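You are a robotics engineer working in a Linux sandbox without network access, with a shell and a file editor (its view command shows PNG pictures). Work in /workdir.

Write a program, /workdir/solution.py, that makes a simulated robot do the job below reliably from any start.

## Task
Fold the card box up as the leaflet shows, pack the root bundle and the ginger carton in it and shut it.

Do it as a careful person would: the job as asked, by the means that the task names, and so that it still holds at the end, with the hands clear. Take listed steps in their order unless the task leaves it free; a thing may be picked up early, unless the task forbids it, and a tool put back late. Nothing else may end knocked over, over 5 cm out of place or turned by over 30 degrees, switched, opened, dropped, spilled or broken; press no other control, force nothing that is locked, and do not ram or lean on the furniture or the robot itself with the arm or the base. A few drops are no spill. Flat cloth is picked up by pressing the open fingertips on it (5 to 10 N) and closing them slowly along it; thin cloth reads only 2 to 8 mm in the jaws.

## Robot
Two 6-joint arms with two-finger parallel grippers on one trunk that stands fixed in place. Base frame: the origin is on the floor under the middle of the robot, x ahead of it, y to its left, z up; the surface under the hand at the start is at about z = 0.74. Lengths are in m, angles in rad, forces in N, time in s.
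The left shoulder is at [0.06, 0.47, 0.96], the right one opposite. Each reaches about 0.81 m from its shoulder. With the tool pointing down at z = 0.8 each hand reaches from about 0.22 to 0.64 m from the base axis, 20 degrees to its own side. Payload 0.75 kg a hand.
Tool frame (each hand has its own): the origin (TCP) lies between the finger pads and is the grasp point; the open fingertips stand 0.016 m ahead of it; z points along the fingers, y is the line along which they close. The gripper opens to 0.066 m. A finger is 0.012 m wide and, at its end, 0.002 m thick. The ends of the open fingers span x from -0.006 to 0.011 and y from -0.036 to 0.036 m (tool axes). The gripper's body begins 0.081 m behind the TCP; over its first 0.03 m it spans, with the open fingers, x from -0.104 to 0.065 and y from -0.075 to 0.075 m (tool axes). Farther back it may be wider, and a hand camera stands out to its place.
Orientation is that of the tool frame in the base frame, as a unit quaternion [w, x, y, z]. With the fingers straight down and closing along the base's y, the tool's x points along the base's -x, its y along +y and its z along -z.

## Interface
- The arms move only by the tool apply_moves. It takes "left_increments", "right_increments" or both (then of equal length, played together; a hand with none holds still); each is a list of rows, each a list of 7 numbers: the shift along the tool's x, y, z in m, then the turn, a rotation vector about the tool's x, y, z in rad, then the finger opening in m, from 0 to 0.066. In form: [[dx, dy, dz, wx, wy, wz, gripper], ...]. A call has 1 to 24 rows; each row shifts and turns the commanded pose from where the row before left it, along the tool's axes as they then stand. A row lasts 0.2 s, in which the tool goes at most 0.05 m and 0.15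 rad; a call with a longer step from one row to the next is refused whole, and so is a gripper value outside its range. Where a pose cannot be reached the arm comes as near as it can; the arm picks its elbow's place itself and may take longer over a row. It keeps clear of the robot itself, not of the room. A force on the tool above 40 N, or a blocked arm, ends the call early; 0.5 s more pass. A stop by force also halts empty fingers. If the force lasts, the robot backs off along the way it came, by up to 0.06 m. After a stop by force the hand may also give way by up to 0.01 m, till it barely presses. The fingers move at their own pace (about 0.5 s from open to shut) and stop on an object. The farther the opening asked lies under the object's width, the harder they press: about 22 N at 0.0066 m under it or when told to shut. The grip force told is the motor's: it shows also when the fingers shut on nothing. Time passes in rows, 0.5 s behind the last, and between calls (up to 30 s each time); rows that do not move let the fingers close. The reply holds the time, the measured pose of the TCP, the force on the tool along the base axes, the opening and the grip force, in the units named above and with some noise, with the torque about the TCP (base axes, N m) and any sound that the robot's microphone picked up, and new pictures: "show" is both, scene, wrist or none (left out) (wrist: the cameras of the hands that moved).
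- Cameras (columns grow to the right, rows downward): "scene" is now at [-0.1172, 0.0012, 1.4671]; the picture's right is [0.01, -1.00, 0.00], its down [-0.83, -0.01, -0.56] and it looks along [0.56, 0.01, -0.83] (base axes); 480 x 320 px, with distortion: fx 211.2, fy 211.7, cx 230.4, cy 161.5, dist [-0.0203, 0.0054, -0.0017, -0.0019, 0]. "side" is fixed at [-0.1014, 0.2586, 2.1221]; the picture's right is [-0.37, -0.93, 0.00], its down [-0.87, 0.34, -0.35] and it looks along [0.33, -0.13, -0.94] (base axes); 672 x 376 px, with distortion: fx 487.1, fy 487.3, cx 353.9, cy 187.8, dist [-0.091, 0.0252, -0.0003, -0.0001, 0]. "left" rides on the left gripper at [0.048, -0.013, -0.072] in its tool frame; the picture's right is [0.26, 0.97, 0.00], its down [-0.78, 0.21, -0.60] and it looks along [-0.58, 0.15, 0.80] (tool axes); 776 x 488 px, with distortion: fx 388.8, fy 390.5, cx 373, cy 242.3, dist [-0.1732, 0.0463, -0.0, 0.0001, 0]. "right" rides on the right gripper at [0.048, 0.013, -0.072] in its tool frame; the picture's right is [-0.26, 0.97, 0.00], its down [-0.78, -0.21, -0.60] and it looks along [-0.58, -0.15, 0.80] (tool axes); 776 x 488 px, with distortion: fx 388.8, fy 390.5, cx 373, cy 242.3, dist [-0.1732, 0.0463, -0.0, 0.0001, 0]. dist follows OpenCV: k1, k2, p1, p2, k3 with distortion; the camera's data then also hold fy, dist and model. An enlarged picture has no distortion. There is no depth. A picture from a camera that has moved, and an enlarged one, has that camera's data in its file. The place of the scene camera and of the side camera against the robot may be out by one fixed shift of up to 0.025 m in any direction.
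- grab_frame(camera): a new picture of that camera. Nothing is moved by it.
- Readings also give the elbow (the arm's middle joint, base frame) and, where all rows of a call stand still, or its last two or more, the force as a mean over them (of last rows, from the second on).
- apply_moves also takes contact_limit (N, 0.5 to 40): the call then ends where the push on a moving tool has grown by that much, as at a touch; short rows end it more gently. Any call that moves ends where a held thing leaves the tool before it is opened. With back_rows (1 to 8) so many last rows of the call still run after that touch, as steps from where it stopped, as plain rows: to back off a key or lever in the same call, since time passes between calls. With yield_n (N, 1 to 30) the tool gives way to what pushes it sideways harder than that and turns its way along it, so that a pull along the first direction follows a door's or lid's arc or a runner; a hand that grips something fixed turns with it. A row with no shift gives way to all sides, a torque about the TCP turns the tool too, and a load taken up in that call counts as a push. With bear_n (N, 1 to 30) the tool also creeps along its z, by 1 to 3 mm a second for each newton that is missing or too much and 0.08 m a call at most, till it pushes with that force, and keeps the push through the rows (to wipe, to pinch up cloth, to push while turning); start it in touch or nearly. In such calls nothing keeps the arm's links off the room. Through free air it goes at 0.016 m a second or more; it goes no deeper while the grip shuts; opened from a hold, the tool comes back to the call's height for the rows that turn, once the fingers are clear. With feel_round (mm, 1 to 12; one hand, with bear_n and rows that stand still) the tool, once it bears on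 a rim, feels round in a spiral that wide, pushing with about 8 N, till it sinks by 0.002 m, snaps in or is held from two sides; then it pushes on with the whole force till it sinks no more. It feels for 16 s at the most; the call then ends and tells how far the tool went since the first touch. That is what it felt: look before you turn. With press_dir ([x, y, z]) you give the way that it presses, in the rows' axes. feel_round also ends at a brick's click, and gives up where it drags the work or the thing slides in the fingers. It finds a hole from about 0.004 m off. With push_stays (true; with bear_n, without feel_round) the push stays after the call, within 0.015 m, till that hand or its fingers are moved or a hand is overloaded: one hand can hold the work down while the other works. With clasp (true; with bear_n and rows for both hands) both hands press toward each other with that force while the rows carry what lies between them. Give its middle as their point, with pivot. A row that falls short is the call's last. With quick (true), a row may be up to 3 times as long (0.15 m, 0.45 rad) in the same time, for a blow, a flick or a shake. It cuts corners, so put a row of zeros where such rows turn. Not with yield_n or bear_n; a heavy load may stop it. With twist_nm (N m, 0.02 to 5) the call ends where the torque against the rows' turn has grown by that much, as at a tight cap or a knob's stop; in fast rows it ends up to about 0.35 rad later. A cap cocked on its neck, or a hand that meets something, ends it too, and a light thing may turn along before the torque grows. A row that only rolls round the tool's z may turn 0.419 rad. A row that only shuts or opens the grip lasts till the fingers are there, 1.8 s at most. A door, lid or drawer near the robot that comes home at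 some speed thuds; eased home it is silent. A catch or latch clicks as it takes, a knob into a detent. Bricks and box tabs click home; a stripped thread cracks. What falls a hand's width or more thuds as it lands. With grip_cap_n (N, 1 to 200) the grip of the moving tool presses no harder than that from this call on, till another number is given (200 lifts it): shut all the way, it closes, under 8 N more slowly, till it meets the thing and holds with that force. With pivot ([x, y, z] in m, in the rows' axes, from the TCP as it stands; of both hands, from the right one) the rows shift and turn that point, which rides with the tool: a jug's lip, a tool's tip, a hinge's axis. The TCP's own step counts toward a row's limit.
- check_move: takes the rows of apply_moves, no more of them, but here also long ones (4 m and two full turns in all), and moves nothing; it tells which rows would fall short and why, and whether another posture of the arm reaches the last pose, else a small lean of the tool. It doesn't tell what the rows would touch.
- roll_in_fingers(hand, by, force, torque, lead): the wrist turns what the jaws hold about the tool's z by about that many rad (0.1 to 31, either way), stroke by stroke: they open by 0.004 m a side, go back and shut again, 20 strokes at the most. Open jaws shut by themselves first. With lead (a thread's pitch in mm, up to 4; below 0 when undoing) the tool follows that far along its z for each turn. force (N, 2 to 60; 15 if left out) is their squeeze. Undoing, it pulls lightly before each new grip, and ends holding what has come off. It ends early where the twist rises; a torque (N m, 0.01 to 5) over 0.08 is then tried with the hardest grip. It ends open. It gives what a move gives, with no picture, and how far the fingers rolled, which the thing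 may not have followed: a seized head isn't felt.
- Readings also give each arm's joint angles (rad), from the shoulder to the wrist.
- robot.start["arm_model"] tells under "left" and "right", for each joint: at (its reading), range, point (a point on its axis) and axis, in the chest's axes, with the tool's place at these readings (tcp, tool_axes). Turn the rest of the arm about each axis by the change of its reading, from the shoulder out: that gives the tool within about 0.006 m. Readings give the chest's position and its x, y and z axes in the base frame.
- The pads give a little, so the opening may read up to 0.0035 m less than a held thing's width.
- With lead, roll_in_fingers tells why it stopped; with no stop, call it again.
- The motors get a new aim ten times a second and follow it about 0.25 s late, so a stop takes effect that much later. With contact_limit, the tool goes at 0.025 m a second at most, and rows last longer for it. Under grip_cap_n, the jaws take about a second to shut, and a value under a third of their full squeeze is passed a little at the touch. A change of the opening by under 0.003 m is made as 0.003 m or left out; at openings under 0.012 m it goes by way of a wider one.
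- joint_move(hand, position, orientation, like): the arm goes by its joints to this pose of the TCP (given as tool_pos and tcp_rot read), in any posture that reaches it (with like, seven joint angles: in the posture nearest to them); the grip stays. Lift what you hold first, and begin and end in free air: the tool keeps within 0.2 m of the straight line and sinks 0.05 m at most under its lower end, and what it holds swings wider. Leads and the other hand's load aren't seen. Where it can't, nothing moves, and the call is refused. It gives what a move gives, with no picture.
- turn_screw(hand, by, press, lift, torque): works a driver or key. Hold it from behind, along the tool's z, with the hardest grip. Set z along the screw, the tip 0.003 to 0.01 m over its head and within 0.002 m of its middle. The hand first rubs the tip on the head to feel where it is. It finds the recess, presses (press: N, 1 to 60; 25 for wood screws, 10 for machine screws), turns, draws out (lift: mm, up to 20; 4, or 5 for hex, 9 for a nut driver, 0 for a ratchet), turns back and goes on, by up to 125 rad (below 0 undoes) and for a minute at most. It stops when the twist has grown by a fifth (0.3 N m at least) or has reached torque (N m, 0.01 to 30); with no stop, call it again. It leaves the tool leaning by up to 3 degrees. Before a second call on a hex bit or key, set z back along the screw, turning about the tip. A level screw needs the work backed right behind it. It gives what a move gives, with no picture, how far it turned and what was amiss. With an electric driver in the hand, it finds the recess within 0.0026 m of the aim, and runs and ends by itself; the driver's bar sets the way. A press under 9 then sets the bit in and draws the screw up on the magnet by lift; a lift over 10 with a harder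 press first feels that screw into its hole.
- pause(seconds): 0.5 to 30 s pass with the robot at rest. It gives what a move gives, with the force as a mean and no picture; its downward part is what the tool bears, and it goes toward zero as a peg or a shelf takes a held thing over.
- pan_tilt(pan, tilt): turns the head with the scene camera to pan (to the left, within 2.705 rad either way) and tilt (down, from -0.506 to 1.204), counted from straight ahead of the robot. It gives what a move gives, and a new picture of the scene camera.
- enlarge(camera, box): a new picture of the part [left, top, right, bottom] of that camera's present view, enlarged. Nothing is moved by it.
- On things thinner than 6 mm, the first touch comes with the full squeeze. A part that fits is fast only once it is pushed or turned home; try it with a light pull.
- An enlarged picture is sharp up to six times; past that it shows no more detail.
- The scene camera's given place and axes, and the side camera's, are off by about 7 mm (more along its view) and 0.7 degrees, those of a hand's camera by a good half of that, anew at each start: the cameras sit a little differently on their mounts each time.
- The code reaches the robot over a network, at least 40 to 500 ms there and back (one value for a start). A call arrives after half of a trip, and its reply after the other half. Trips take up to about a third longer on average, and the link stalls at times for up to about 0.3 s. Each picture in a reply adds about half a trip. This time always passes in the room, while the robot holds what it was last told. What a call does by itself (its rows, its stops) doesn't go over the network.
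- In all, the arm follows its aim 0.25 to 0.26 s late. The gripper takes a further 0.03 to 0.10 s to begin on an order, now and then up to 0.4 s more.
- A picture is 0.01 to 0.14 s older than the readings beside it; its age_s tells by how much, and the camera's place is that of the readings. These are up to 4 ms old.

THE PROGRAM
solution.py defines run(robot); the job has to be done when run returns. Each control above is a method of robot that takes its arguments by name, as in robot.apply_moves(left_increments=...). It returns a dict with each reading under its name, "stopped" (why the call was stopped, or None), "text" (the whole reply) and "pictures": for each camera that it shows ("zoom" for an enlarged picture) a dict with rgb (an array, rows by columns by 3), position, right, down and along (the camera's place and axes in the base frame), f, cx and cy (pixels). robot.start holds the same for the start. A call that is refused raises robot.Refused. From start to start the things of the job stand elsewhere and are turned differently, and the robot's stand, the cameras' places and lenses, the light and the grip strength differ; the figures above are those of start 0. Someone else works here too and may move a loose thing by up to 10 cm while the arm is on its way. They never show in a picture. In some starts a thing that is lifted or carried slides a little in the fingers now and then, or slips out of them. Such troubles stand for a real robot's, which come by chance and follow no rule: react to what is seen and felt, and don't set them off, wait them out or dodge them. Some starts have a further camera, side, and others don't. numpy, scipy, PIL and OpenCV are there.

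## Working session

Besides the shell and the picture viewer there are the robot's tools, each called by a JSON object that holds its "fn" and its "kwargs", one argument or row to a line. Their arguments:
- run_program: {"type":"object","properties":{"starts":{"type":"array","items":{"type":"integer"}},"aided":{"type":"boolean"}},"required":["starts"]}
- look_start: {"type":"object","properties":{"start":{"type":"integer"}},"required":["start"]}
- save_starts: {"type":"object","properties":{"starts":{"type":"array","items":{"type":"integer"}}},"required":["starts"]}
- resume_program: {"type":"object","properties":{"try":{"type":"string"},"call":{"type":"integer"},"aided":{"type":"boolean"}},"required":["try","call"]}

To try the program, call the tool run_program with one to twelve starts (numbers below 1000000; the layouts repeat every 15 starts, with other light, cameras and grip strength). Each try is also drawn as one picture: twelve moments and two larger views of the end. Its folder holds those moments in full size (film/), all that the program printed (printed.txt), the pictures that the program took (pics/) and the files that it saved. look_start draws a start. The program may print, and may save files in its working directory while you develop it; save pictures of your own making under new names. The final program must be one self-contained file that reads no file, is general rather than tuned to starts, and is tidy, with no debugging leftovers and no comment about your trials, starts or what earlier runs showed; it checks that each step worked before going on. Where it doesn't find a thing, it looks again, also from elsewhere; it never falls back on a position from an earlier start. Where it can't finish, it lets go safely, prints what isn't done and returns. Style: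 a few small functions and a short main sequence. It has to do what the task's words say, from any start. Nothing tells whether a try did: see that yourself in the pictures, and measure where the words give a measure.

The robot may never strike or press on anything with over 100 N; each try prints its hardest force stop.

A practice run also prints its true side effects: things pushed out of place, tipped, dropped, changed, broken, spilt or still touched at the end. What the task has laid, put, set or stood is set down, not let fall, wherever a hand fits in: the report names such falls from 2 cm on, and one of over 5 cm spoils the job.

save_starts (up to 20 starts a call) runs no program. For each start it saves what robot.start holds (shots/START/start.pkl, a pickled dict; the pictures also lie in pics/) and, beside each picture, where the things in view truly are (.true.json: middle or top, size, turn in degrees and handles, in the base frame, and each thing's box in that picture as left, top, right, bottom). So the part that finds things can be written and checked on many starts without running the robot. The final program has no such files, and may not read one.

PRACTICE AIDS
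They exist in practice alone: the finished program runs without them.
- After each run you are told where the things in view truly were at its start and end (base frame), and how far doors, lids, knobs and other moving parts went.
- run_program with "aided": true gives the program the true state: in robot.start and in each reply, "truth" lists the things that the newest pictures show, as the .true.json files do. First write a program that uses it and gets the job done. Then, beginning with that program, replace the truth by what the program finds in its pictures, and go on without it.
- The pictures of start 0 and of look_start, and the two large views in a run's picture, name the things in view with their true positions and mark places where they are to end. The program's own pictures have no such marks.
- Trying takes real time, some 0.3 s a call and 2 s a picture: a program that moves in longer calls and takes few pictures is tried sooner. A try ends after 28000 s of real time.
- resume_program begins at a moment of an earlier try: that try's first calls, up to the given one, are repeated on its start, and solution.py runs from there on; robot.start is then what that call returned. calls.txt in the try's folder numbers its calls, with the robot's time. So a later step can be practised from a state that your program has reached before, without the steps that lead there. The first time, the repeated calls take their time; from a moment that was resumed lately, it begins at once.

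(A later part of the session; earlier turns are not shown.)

```bash
cd /workdir; sed -n 1420,1475p solution.py; echo ...; sed -n '/^def pack/,$p' solution.py
```

```text
def take(rig, hand, box, item):
    """Look at an item from close by, and pick it up where it lies then."""
    point = vec(item[0], item[1], TABLE + ITEM_GRIP)
    x, y, _ = point - shoulder(hand)
    rig.travel(hand, *look_pose(rig[hand], point, np.degrees(np.arctan2(y, x)), 0, 0, 0.23), OPEN)
    seen = search_items(hand_view(rig, hand)[0], box, item)
    seen = [pose for pose in seen if np.linalg.norm((pose - item)[:2]) < 0.03]
    if not seen:
        raise Failed("the item is no longer where it was")
    point[:2] = seen[0][:2]
    come_down(rig, hand, point + UP * 0.035, grasp_axes(rig[hand], point, seen[0][2]), OPEN)
    view = hand_view(rig, hand)[0]
    bare = (view.card_or_table() < 0) * (1 - view.things_and_labels()[1])
    if sample(bare, view.project(placed(seen[0], LABEL))).mean() > 0.4:
        raise Failed("the item is no longer under the fingers")
    rig.move(hand, point, step=0.009)
    if rig[hand].pose()[0][2] > point[2] + 0.0055:
        raise Failed("a finger has come down on the item")
    rig.set_grip(hand, 0.0, rows=3)
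    check_item(rig, hand)


def check_item(rig, hand):
    if not 0.04 < rig[hand].width < 0.056:
        raise Failed("the item is not in the %s hand" % hand)


def off_centre(rig, hand):
    """How far the held item's middle lies from the fingers, going by where its far end shows against the table."""
    view, (tip, R), ways = hand_view(rig, hand)[0], rig[hand].pose(), np.arange(0, 0.12, 0.001)
    top = tip + np.array([[(-x, y, ITEM_GRIP - 0.02) for y in np.linspace(-0.014, 0.014, 5)] for x in ways]) @ R.T
    shown = sample(view.things_and_labels()[0], view.project(top)).mean(1)
    return abs(ways[np.cumsum(shown + 0.2).argmax()] - 0.05)


@contextlib.contextmanager
def holding(rig, hand, box, item):
    """Pick an item up. In the end, and at any trouble, it is set down before the fingers open."""
    take(rig, hand, box, item)
    arm = rig[hand]
    try:
        yield arm.aim
    finally:
        if arm.width > 0.04:
            rig.move(hand, vec(*arm.aim[0][:2], TABLE + CARD + ITEM_GRIP + 0.001), step=0.012)
            rig.set_grip(hand, arm.width + 0.006)
        go_up(rig, hand)


def carry_item(rig, hand, *poses):
    """Take the held item through some poses, and see that it has come along."""
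    path = []
    for tip, R in poses:
        path += rig[hand].line(tip, R, start=path[-1] if path else None)
        path += path[-1:]
    rig.follow({hand: path})
...
def packed(rig, box):
    """The halves of the box in which a label is seen from above."""
    rig.travel("left", *look_pose(rig["left"], box.at(0, -15, 22), -90, 0, 0, 0.3), OPEN)
    view = hand_view(rig, "left")[0]
    park(rig)
    labels = view.things_and_labels()[1]
    shares = {half: sample(labels, view.project(placed(box.pose, LABEL + vec(31 * SIDE[half], 4, 3) / 1000))).mean()
              for half in HANDS}
    return [half for half in shares if shares[half] > 0.3]


def pack(rig, box):
    """Put both items into the box."""
    free = list(HANDS)
    for _ in range(7):
        survey(rig, box)
        if not attempt(rig, keep_at, box, PACKING, "left", "+", -10, 0):
            continue
        items = find_items(rig, box, len(free))
        if not items:
            break
        attempt(rig, put_in, box, items[0], free)
        park(rig)
        free = sorted(set(HANDS) - set(packed(rig, box)))
        if not free:
            return
    raise Failed("%d of the two items did not get into the box" % len(free))


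# ---------------------------------------------------------------- the lid

def raise_back(rig, hand, box):
    """With the lower finger behind the lid, stand the back wall up and begin the lid's own crease."""
    def pose(t, force):
        back, lid = (np.interp(t, range(4), values) for values in ([3, 45, 89, 90], [0, 8, 10, 36]))
        bent = box.bent({"back": back, "lid": lid})
        R = facing(box, 180, np.interp(t, [0, 2], [55, 52]), 90 * SIDE[hand])
        return low_finger(bent.at(0, 254, -1.5, "lid"), R), R, OPEN, bent.frame("lid")[0][:, 2] * force

    for first in range(3):
        rig.follow({hand: [pose(t, 1.5) for t in first + np.linspace(0, 1, 9)[1:]]})
    wait(rig, 15)
    rig.follow({hand: [pose(t, 0) for t in np.linspace(3, 1, 13)[1:]]})
    rig.move(hand, rig[hand].aim[0] + box.frame("base")[0][:, 1] * 0.04)


def tuck_wings(rig, box):
    """The flat backs of the closed fingers press both wings in by their free edges, and take the lid along."""
    def pose(hand, back, lid, pressed, away):
        s = "+" if hand == "left" else "-"
        wing = box.angles["wing" + s] + pressed * (96 - box.angles["wing" + s])
        R, out = facing(box, 180, 61), box.frame("base")[0][:, 0] * SIGN[s]
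        R = turn(np.cross(out, R[:, 2]) * np.radians(28)) @ R
        edge = box.bent({"back": back, "lid": lid, "wing" + s: wing}).at(SIGN[s] * 112.3, 234, -1.5, "wing" + s)
        return edge + out * away + R[:, 2] * 0.011 + R[:, 1] * np.sign(R[:, 1] @ out) * 0.0075, R, 0.0, np.zeros(3)

    back, lid = box.angles["back"], box.angles["lid"]
    stages = [(back, lid, 0, 0.03), (back, lid, 0, 0.002), (back + 3, lid + 2, 1, 0), (75, max(lid, 28), 1, 0),
              (88, max(lid, 36), 1, 0), (90, 48, 1, 0), (90, 60, 1, 0)]
    for hand in HANDS:
        tip, R = pose(hand, *stages[0])[:2]
        rig.set_grip(hand, 0.0)
        rig.jump(hand, tip + vec(0.04, 0.1 * SIDE[hand], 0.04), R, near=vec(0, 0, 0, 1, -1, 0))
    confirm(rig, box)
    rig.follow({hand: rig[hand].line(pose(hand, *stages[0])[0], step=0.03) for hand in HANDS})
    for a, b in zip(stages, stages[1:]):
        rig.follow({hand: [pose(hand, *stage) for stage in np.linspace(a, b, 9)[1:]] for hand in HANDS})
    rig.follow({hand: rig[hand].line(rig[hand].aim[0] + vec(0, 0.06 * SIDE[hand], 0.03), rows=5) for hand in HANDS})


def press_lid(rig, box):
    """Push the lid down with the closed fingertips, and feel that it has gone all the way."""
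    hand, R = "right", facing(box, -120, 25)

    def pose(angle, force=0):
        return box.bent({"lid": angle}).at(0, 240, -1.5, "lid") + UP * low_corner(R), R, 0.0, -UP * force

    come_down(rig, hand, pose(box.angles["lid"] - 4)[0], R, 0.0, box)
    rig.follow({hand: [pose(angle) for angle in np.linspace(min(box.angles["lid"], 78), 91, 16)] + [pose(91, 2)] * 2})
    wait(rig, 10)
    if rig[hand].pose()[0][2] > pose(88)[0][2]:
        raise Failed("the lid does not go right down")


# ---------------------------------------------------------------- the leaflet's steps

FOR_FRONT, FOR_WINGS = vec(0.36, 0.06, np.pi), vec(0.485, 0.0, np.pi / 2)
FOR_FLAP, FOR_BACK = vec(0.35, 0.17, np.pi), vec(0.36, 0.09, np.pi)
PACKING, SHUTTING = vec(0.36, 0.0, np.pi / 2), vec(0.43, 0.0, np.pi / 2)


def keep_at(rig, box, goal, hand, side, along, tilt):
    """Where the box is not at its place, bring it there by a side wall."""
    if not near(box.pose, goal, 0.02, 6):
        Hold(rig, hand, box, side, along, facing(box, 180, tilt)).bring(goal).let_go()
        survey(rig, box)


def keep_lid_away(rig, box):
    """Bring the box back to where its sides and ears are folded, should it have left that place."""
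    s = max("+-", key=lambda s: box.angles["side" + s])
    if box.angles["side" + s] > 60:
        keep_at(rig, box, LID_AWAY, HAND_AT[s], s, 0, 8)
    elif not near(box.pose, LID_AWAY, 0.02, 6):
        place_blank(rig, box)


def side_up(rig, box, s):
    """Nip a side wall off the table, then fold it from underneath while the other hand holds the floor."""
    hand, side = HAND_AT[s], "side" + s
    keep_lid_away(rig, box)
    if box.angles[side] < 20:
        nip_up(rig, hand, box, side, SIGN[s] * 0.045, 0.048, across(box, hand, 0, 90))
        survey(rig, box)
    press_on(rig, other(hand), box.at(-SIGN[s] * 5, 0, 1.5), across(box, other(hand), 27, 90), box)
    scoop = Scoop(rig, hand, box, side, 0.048, -90 * SIDE[hand])
    scoop.into_gap()
    scoop.fold(143, 28)
    box.angles.update({"front ear" + s: -6, "back ear" + s: -6})


def ear_in(rig, box, end, s):
    """Fold one ear in while the other hand holds the far end of the box."""
    hand, k = HAND_AT[s], SIGN[s]
    keep_lid_away(rig, box)
    if end == "back":
        press_on(rig, other(hand), box.at(-k * 15, -68, 1.5), facing(box, -k * 110, 19, k * 120), box)
        fold_ear(rig, hand, box, "back ear" + s, 154, 18)
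    else:
        press_on(rig, other(hand), box.at(-k * 40, 118, 1.5), facing(box, -k * 90, 27, k * 90), box)
        fold_ear(rig, hand, box, "front ear" + s, 152, 3)


def front_up(rig, box):
    """Tip the box so that a finger gets under the front wall, and crease the wall and its top."""
    hold = Hold(rig, "right", box, "+", 0, facing(box, 180, 13)).bring(FOR_FRONT)
    R = facing(box, 0, 48, 90)
    if box.angles["front"] < 15:
        hold.carry(pitch=-6.5)
        come_down(rig, "left", low_finger(box.at(0, -192, -1.5), R, 0.032) + UP * 0.002, R, 0.032)
        rig.move("left", low_finger(box.at(0, -168, -1.5), R, 0.032) + UP * 0.001)
    else:
        come_down(rig, "left", box.at(0, -195, 18), R, 0.0)
    hold.let_go()
    press_on(rig, "right", box.at(3, 18, 1.5), facing(box, 155, 23, -30))
    raise_front(rig, "left", box)


def front_over(rig, box):
    keep_at(rig, box, FOR_FRONT, "right", "+", 0, 13)
    press_on(rig, "right", box.at(3, 18, 1.5), facing(box, 155, 23, -30), box)
    roll_over(rig, "left", box)


def tabs_home(rig, box):
    """Press on the top of the front wall till both tabs have clicked."""
    for x in (0, 40, -40):
        if rig.clicks < 2:
            press_on(rig, "left", box.at(x, -73, 49.5), facing(box, 0, 20, 90), box, force=10)
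            wait(rig, 1)
            go_up(rig, "left")


def wing_up(rig, box, s):
    """Tip the box so that a finger gets under a wing of the lid, and fold that wing."""
    holder, k = HAND_AT[s], SIGN[s]
    hold = Hold(rig, holder, box, "+-"[s == "+"], 30, facing(box, 180, 12)).bring(FOR_WINGS)
    hold.carry(pitch=6.5)
    scoop = Scoop(rig, other(holder), box, "wing" + s, 0.0403, 90 * k)
    scoop.under_lifted()
    hold.let_go()
    press_on(rig, holder, box.at(0, 205, 1.5), facing(box, -90 * k, 27, 90 * SIDE[holder]))
    scoop.fold(112, 2)


def flap_up(rig, box):
    """Tip the box so that a finger gets under the lid's flap, and fold it."""
    hold = Hold(rig, "left", box, "+", 30, facing(box, 180, 12)).bring(FOR_FLAP)
    hold.carry(pitch=6.5)
    scoop = Scoop(rig, "right", box, "flap", 0.0397, 180)
    scoop.under_lifted()
    hold.let_go()
    press_on(rig, "left", box.at(0, 160, 1.5), facing(box, 0, 20, 120))
    scoop.fold(165, 22)


def back_up(rig, box):
    """Tip the box so that a finger gets under the lid, and raise the back wall by it."""
    hold = Hold(rig, "left", box, "+", 28, facing(box, 180, 8)).bring(FOR_BACK)
    hold.carry(pitch=6.5)
    Scoop(rig, "right", box, "flap", 0.0, 180).under_lifted()
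    hold.let_go()
    press_on(rig, "left", box.at(76.6, -30, 48), facing(box, 0, 38, 90))
    raise_back(rig, "right", box)


def wings_in(rig, box):
    keep_at(rig, box, SHUTTING, "left", "+", -10, 0)
    tuck_wings(rig, box)


def fold(rig, box, hoped, slack, action, *arguments):
    """Do a step, and do it again, till the camera shows its creases within so many degrees of the angles hoped for."""
    for _ in range(5):
        attempt(rig, action, box, *arguments)
        survey(rig, box, hoped)
        short = [crease for crease in hoped if box.angles[crease] < hoped[crease] - slack]
        if not short:
            return
        print("The %s stands at only %.0f degrees." % (short[0], box.angles[short[0]]))
    raise Failed("the %s does not stay folded" % short[0])


def sides_up(rig, box):
    for s in "+-":
        fold(rig, box, {"side" + s: 86}, 7, side_up, s)


def ears_in(rig, box):
    for end, hoped, slack in (("back", 90, 8), ("front", 86, 14)):
        for s in "+-":
            fold(rig, box, {end + " ear" + s: hoped}, slack, ear_in, end, s)


def front_wall(rig, box):
    """Raise the front wall and roll it over the ears till both of its tabs have clicked."""
    fold(rig, box, {"front": 43, "top": 48}, 18, front_up)
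    rig.clicks = 0
    for _ in range(5):
        attempt(rig, front_over if box.angles["front"] < 80 else tabs_home, box)
        if rig.clicks >= 2:
            box.angles.update(LOCKED)
        survey(rig, box, {"front": 90} if rig.clicks >= 2 else {"front": 90, "top": 82, "inner": 98})
        if box.angles["front"] < 80:
            rig.clicks = 0
        if rig.clicks >= 2:
            break
    if box.angles["front"] < 80:
        raise Failed("the front wall does not lock")
    box.angles.update(LOCKED)


def wings_and_flap(rig, box):
    for s in "-+":
        fold(rig, box, {"wing" + s: 55}, 15, wing_up, s)
    fold(rig, box, {"flap": 103}, 12, flap_up)


def back_wall(rig, box):
    fold(rig, box, {"back": 46, "lid": 18}, 11, back_up)


def shut(rig, box):
    """Tuck the lid's wings in between the side walls, then press it down till it stays shut."""
    survey(rig, box)
    fold(rig, box, {"back": 90, "lid": 61, "wing+": 88, "wing-": 88}, 14, wings_in)
    for _ in range(4):
        felt_shut = attempt(rig, press_lid, box)
        survey(rig, box, {"lid": 91})
        if felt_shut and box.angles["lid"] > 76:
            return
    raise Failed("the lid does not stay shut")


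STEPS = [("find the box", calibrate), ("put the two items aside", clear_table), ("lay the flat box ready", place_blank),
         ("fold the sides up", sides_up), ("fold the ears in", ears_in), ("roll the front wall over", front_wall),
         ("fold the lid's wings and flap", wings_and_flap), ("fold the back wall up", back_wall),
         ("pack the root bundle and the ginger carton", pack), ("shut the lid", shut)]


def run(robot):
    rig, box = Rig(robot), Box(np.zeros(3))
    for number, (_, step) in enumerate(STEPS):
        try:
            park(rig)
            step(rig, box)
        except (Failed, ValueError, cv2.error) as trouble:
            withdraw(rig)
            attempt(rig, go_aside, HANDS)
            print("Stopped: %s. Not done: %s." % (trouble, "; ".join(name for name, _ in STEPS[number:])))
            return
    print("The box is folded, packed and shut.")
```

```bash
cd /workdir; cat runs/063_start148/printed.txt; ls runs/063_start148 runs/063_start148/film; awk '{printf "%s:%s ", $1, substr($4,1,5)} END {print ""}' runs/063_start148/calls.txt | fold -w 200; ls runs/063_start148/pics | grep png | tr '\n' ' ' | fold -w 200
```

```text
Trouble: stopped in row 5 (left hand): the held thing left the tool; the commanded pose is now the measured one
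The box is folded, packed and shut.
runs/063_start148:
calls.txt
film
film.png
pics
printed.txt
solution.py

runs/063_start148/film:
00_0s.png
01_30s.png
02_82s.png
03_123s.png
04_159s.png
05_235s.png
06_411s.png
07_575s.png
08_707s.png
09_829s.png
10_1008s.png
11_1134s.png
1:joint 2:joint 3:grab_ 4:grab_ 5:enlar 6:joint 7:grab_ 8:joint 9:grab_ 10:joint 11:grab_ 12:joint 13:grab_ 14:joint 15:grab_ 16:joint 17:grab_ 18:joint 19:grab_ 20:joint 21:grab_ 22:apply 23:apply 24
:joint 25:grab_ 26:joint 27:grab_ 28:joint 29:grab_ 30:joint 31:grab_ 32:joint 33:grab_ 34:joint 35:grab_ 36:joint 37:grab_ 38:joint 39:grab_ 40:apply 41:apply 42:enlar 43:grab_ 44:apply 45:grab_ 46:a
pply 47:apply 48:grab_ 49:apply 50:apply 51:apply 52:apply 53:apply 54:apply 55:apply 56:joint 57:grab_ 58:apply 59:grab_ 60:apply 61:apply 62:grab_ 63:apply 64:apply 65:apply 66:apply 67:apply 68:app
ly 69:apply 70:apply 71:grab_ 72:joint 73:grab_ 74:apply 75:apply 76:grab_ 77:apply 78:apply 79:apply 80:apply 81:apply 82:apply 83:apply 84:apply 85:grab_ 86:apply 87:enlar 88:apply 89:apply 90:apply
 91:apply 92:apply 93:enlar 94:apply 95:enlar 96:apply 97:apply 98:apply 99:apply 100:apply 101:apply 102:enlar 103:apply 104:enlar 105:apply 106:apply 107:apply 108:apply 109:pause 110:apply 111:paus
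e 112:apply 113:apply 114:apply 115:apply 116:apply 117:enlar 118:apply 119:enlar 120:apply 121:apply 122:apply 123:apply 124:apply 125:apply 126:apply 127:pause 128:apply 129:apply 130:apply 131:appl
y 132:enlar 133:apply 134:enlar 135:apply 136:apply 137:apply 138:apply 139:pause 140:apply 141:pause 142:apply 143:apply 144:apply 145:apply 146:apply 147:enlar 148:apply 149:enlar 150:apply 151:appl
y 152:apply 153:apply 154:apply 155:apply 156:apply 157:pause 158:apply 159:apply 160:apply 161:apply 162:enlar 163:apply 164:enlar 165:apply 166:apply 167:apply 168:apply 169:apply 170:apply 171:paus
e 172:apply 173:apply 174:apply 175:apply 176:enlar 177:apply 178:enlar 179:apply 180:apply 181:apply 182:apply 183:apply 184:apply 185:pause 186:apply 187:apply 188:apply 189:apply 190:enlar 191:appl
y 192:enlar 193:apply 194:apply 195:apply 196:apply 197:apply 198:apply 199:apply 200:pause 201:apply 202:apply 203:apply 204:apply 205:enlar 206:apply 207:enlar 208:apply 209:apply 210:apply 211:appl
y 212:apply 213:apply 214:apply 215:pause 216:apply 217:apply 218:apply 219:apply 220:enlar 221:apply 222:apply 223:enlar 224:apply 225:apply 226:apply 227:apply 228:enlar 229:apply 230:apply 231:appl
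y 232:apply 233:apply 234:apply 235:apply 236:apply 237:apply 238:apply 239:apply 240:apply 241:apply 242:apply 243:apply 244:apply 245:apply 246:enlar 247:apply 248:enlar 249:apply 250:apply 251:appl
y 252:apply 253:apply 254:apply 255:apply 256:apply 257:apply 258:apply 259:apply 260:apply 261:apply 262:apply 263:apply 264:apply 265:apply 266:apply 267:apply 268:apply 269:apply 270:apply 271:appl
y 272:apply 273:apply 274:apply 275:apply 276:apply 277:apply 278:apply 279:apply 280:apply 281:apply 282:joint 283:enlar 284:apply 285:enlar 286:apply 287:apply 288:apply 289:apply 290:enlar 291:appl
y 292:joint 293:apply 294:apply 295:apply 296:apply 297:apply 298:apply 299:apply 300:apply 301:apply 302:apply 303:pause 304:apply 305:apply 306:apply 307:apply 308:enlar 309:apply 310:enlar 311:appl
y 312:apply 313:apply 314:apply 315:apply 316:apply 317:apply 318:apply 319:apply 320:apply 321:apply 322:apply 323:apply 324:pause 325:apply 326:apply 327:apply 328:apply 329:enlar 330:apply 331:enla
r 332:apply 333:apply 334:apply 335:apply 336:enlar 337:apply 338:apply 339:apply 340:apply 341:apply 342:apply 343:apply 344:apply 345:apply 346:apply 347:apply 348:apply 349:pause 350:apply 351:appl
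y 352:apply 353:apply 354:enlar 355:apply 356:enlar 357:apply 358:apply 359:apply 360:enlar 361:apply 362:apply 363:apply 364:apply 365:apply 366:apply 367:apply 368:apply 369:apply 370:apply 371:appl
y 372:apply 373:apply 374:pause 375:apply 376:apply 377:apply 378:apply 379:enlar 380:enlar 381:apply 382:enlar 383:apply 384:apply 385:apply 386:apply 387:enlar 388:apply 389:apply 390:apply 391:appl
y 392:enlar 393:grab_ 394:apply 395:grab_ 396:apply 397:apply 398:grab_ 399:apply 400:apply 401:apply 402:grab_ 403:apply 404:apply 405:apply 406:apply 407:apply 408:apply 409:apply 410:grab_ 411:appl
y 412:enlar 413:grab_ 414:apply 415:grab_ 416:apply 417:apply 418:grab_ 419:apply 420:apply 421:apply 422:grab_ 423:apply 424:apply 425:apply 426:apply 427:apply 428:apply 429:apply 430:grab_ 431:appl
y 432:enlar 433:apply 434:enlar 435:apply 436:apply 437:apply 438:enlar 439:apply 440:apply 441:apply 442:apply 443:enlar 444:apply 445:joint 446:apply 447:joint 448:enlar 449:apply 450:apply 451:appl
y 452:apply 453:apply 454:apply 455:apply 456:apply 457:apply 458:joint 459:joint 460:enlar 461:apply 462:enlar 463:apply 464:apply 465:pause 466:apply 467:apply 468:enlar 
000_left.png 000_right.png 000_scene.png 000_side.png 003_scene.png 004_scene.png 005_zoom.png 007_left.png 010_left.png 012_left.png 015_left.png 017_left.png 020_left.png 022_left.png 025_left.png 0
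30_right.png 033_right.png 035_right.png 038_right.png 040_right.png 043_right.png 045_right.png 048_right.png 052_zoom.png 053_scene.png 055_left.png 059_left.png 070_scene.png 072_left.png 076_left.
png 087_scene.png 089_right.png 093_right.png 104_scene.png 106_zoom.png 113_zoom.png 116_zoom.png 124_zoom.png 127_zoom.png 142_zoom.png 145_zoom.png 160_zoom.png 162_zoom.png 178_zoom.png 180_zoom.p
ng 195_zoom.png 197_zoom.png 211_zoom.png 213_zoom.png 227_zoom.png 229_zoom.png 243_zoom.png 246_zoom.png 260_zoom.png 263_zoom.png 268_zoom.png 288_zoom.png 290_zoom.png 326_zoom.png 329_zoom.png 33
4_zoom.png 353_zoom.png 355_zoom.png 375_zoom.png 377_zoom.png 382_zoom.png 402_zoom.png 404_zoom.png 408_zoom.png 428_zoom.png 429_zoom.png 431_zoom.png 436_zoom.png 441_zoom.png 442_scene.png 444_ri
ght.png 447_right.png 451_right.png 459_left.png 461_zoom.png 462_scene.png 464_left.png 467_left.png 471_left.png 479_left.png 481_zoom.png 483_zoom.png 487_zoom.png 493_zoom.png 498_zoom.png 510_zoo
m.png 512_zoom.png 519_zoom.png 
```

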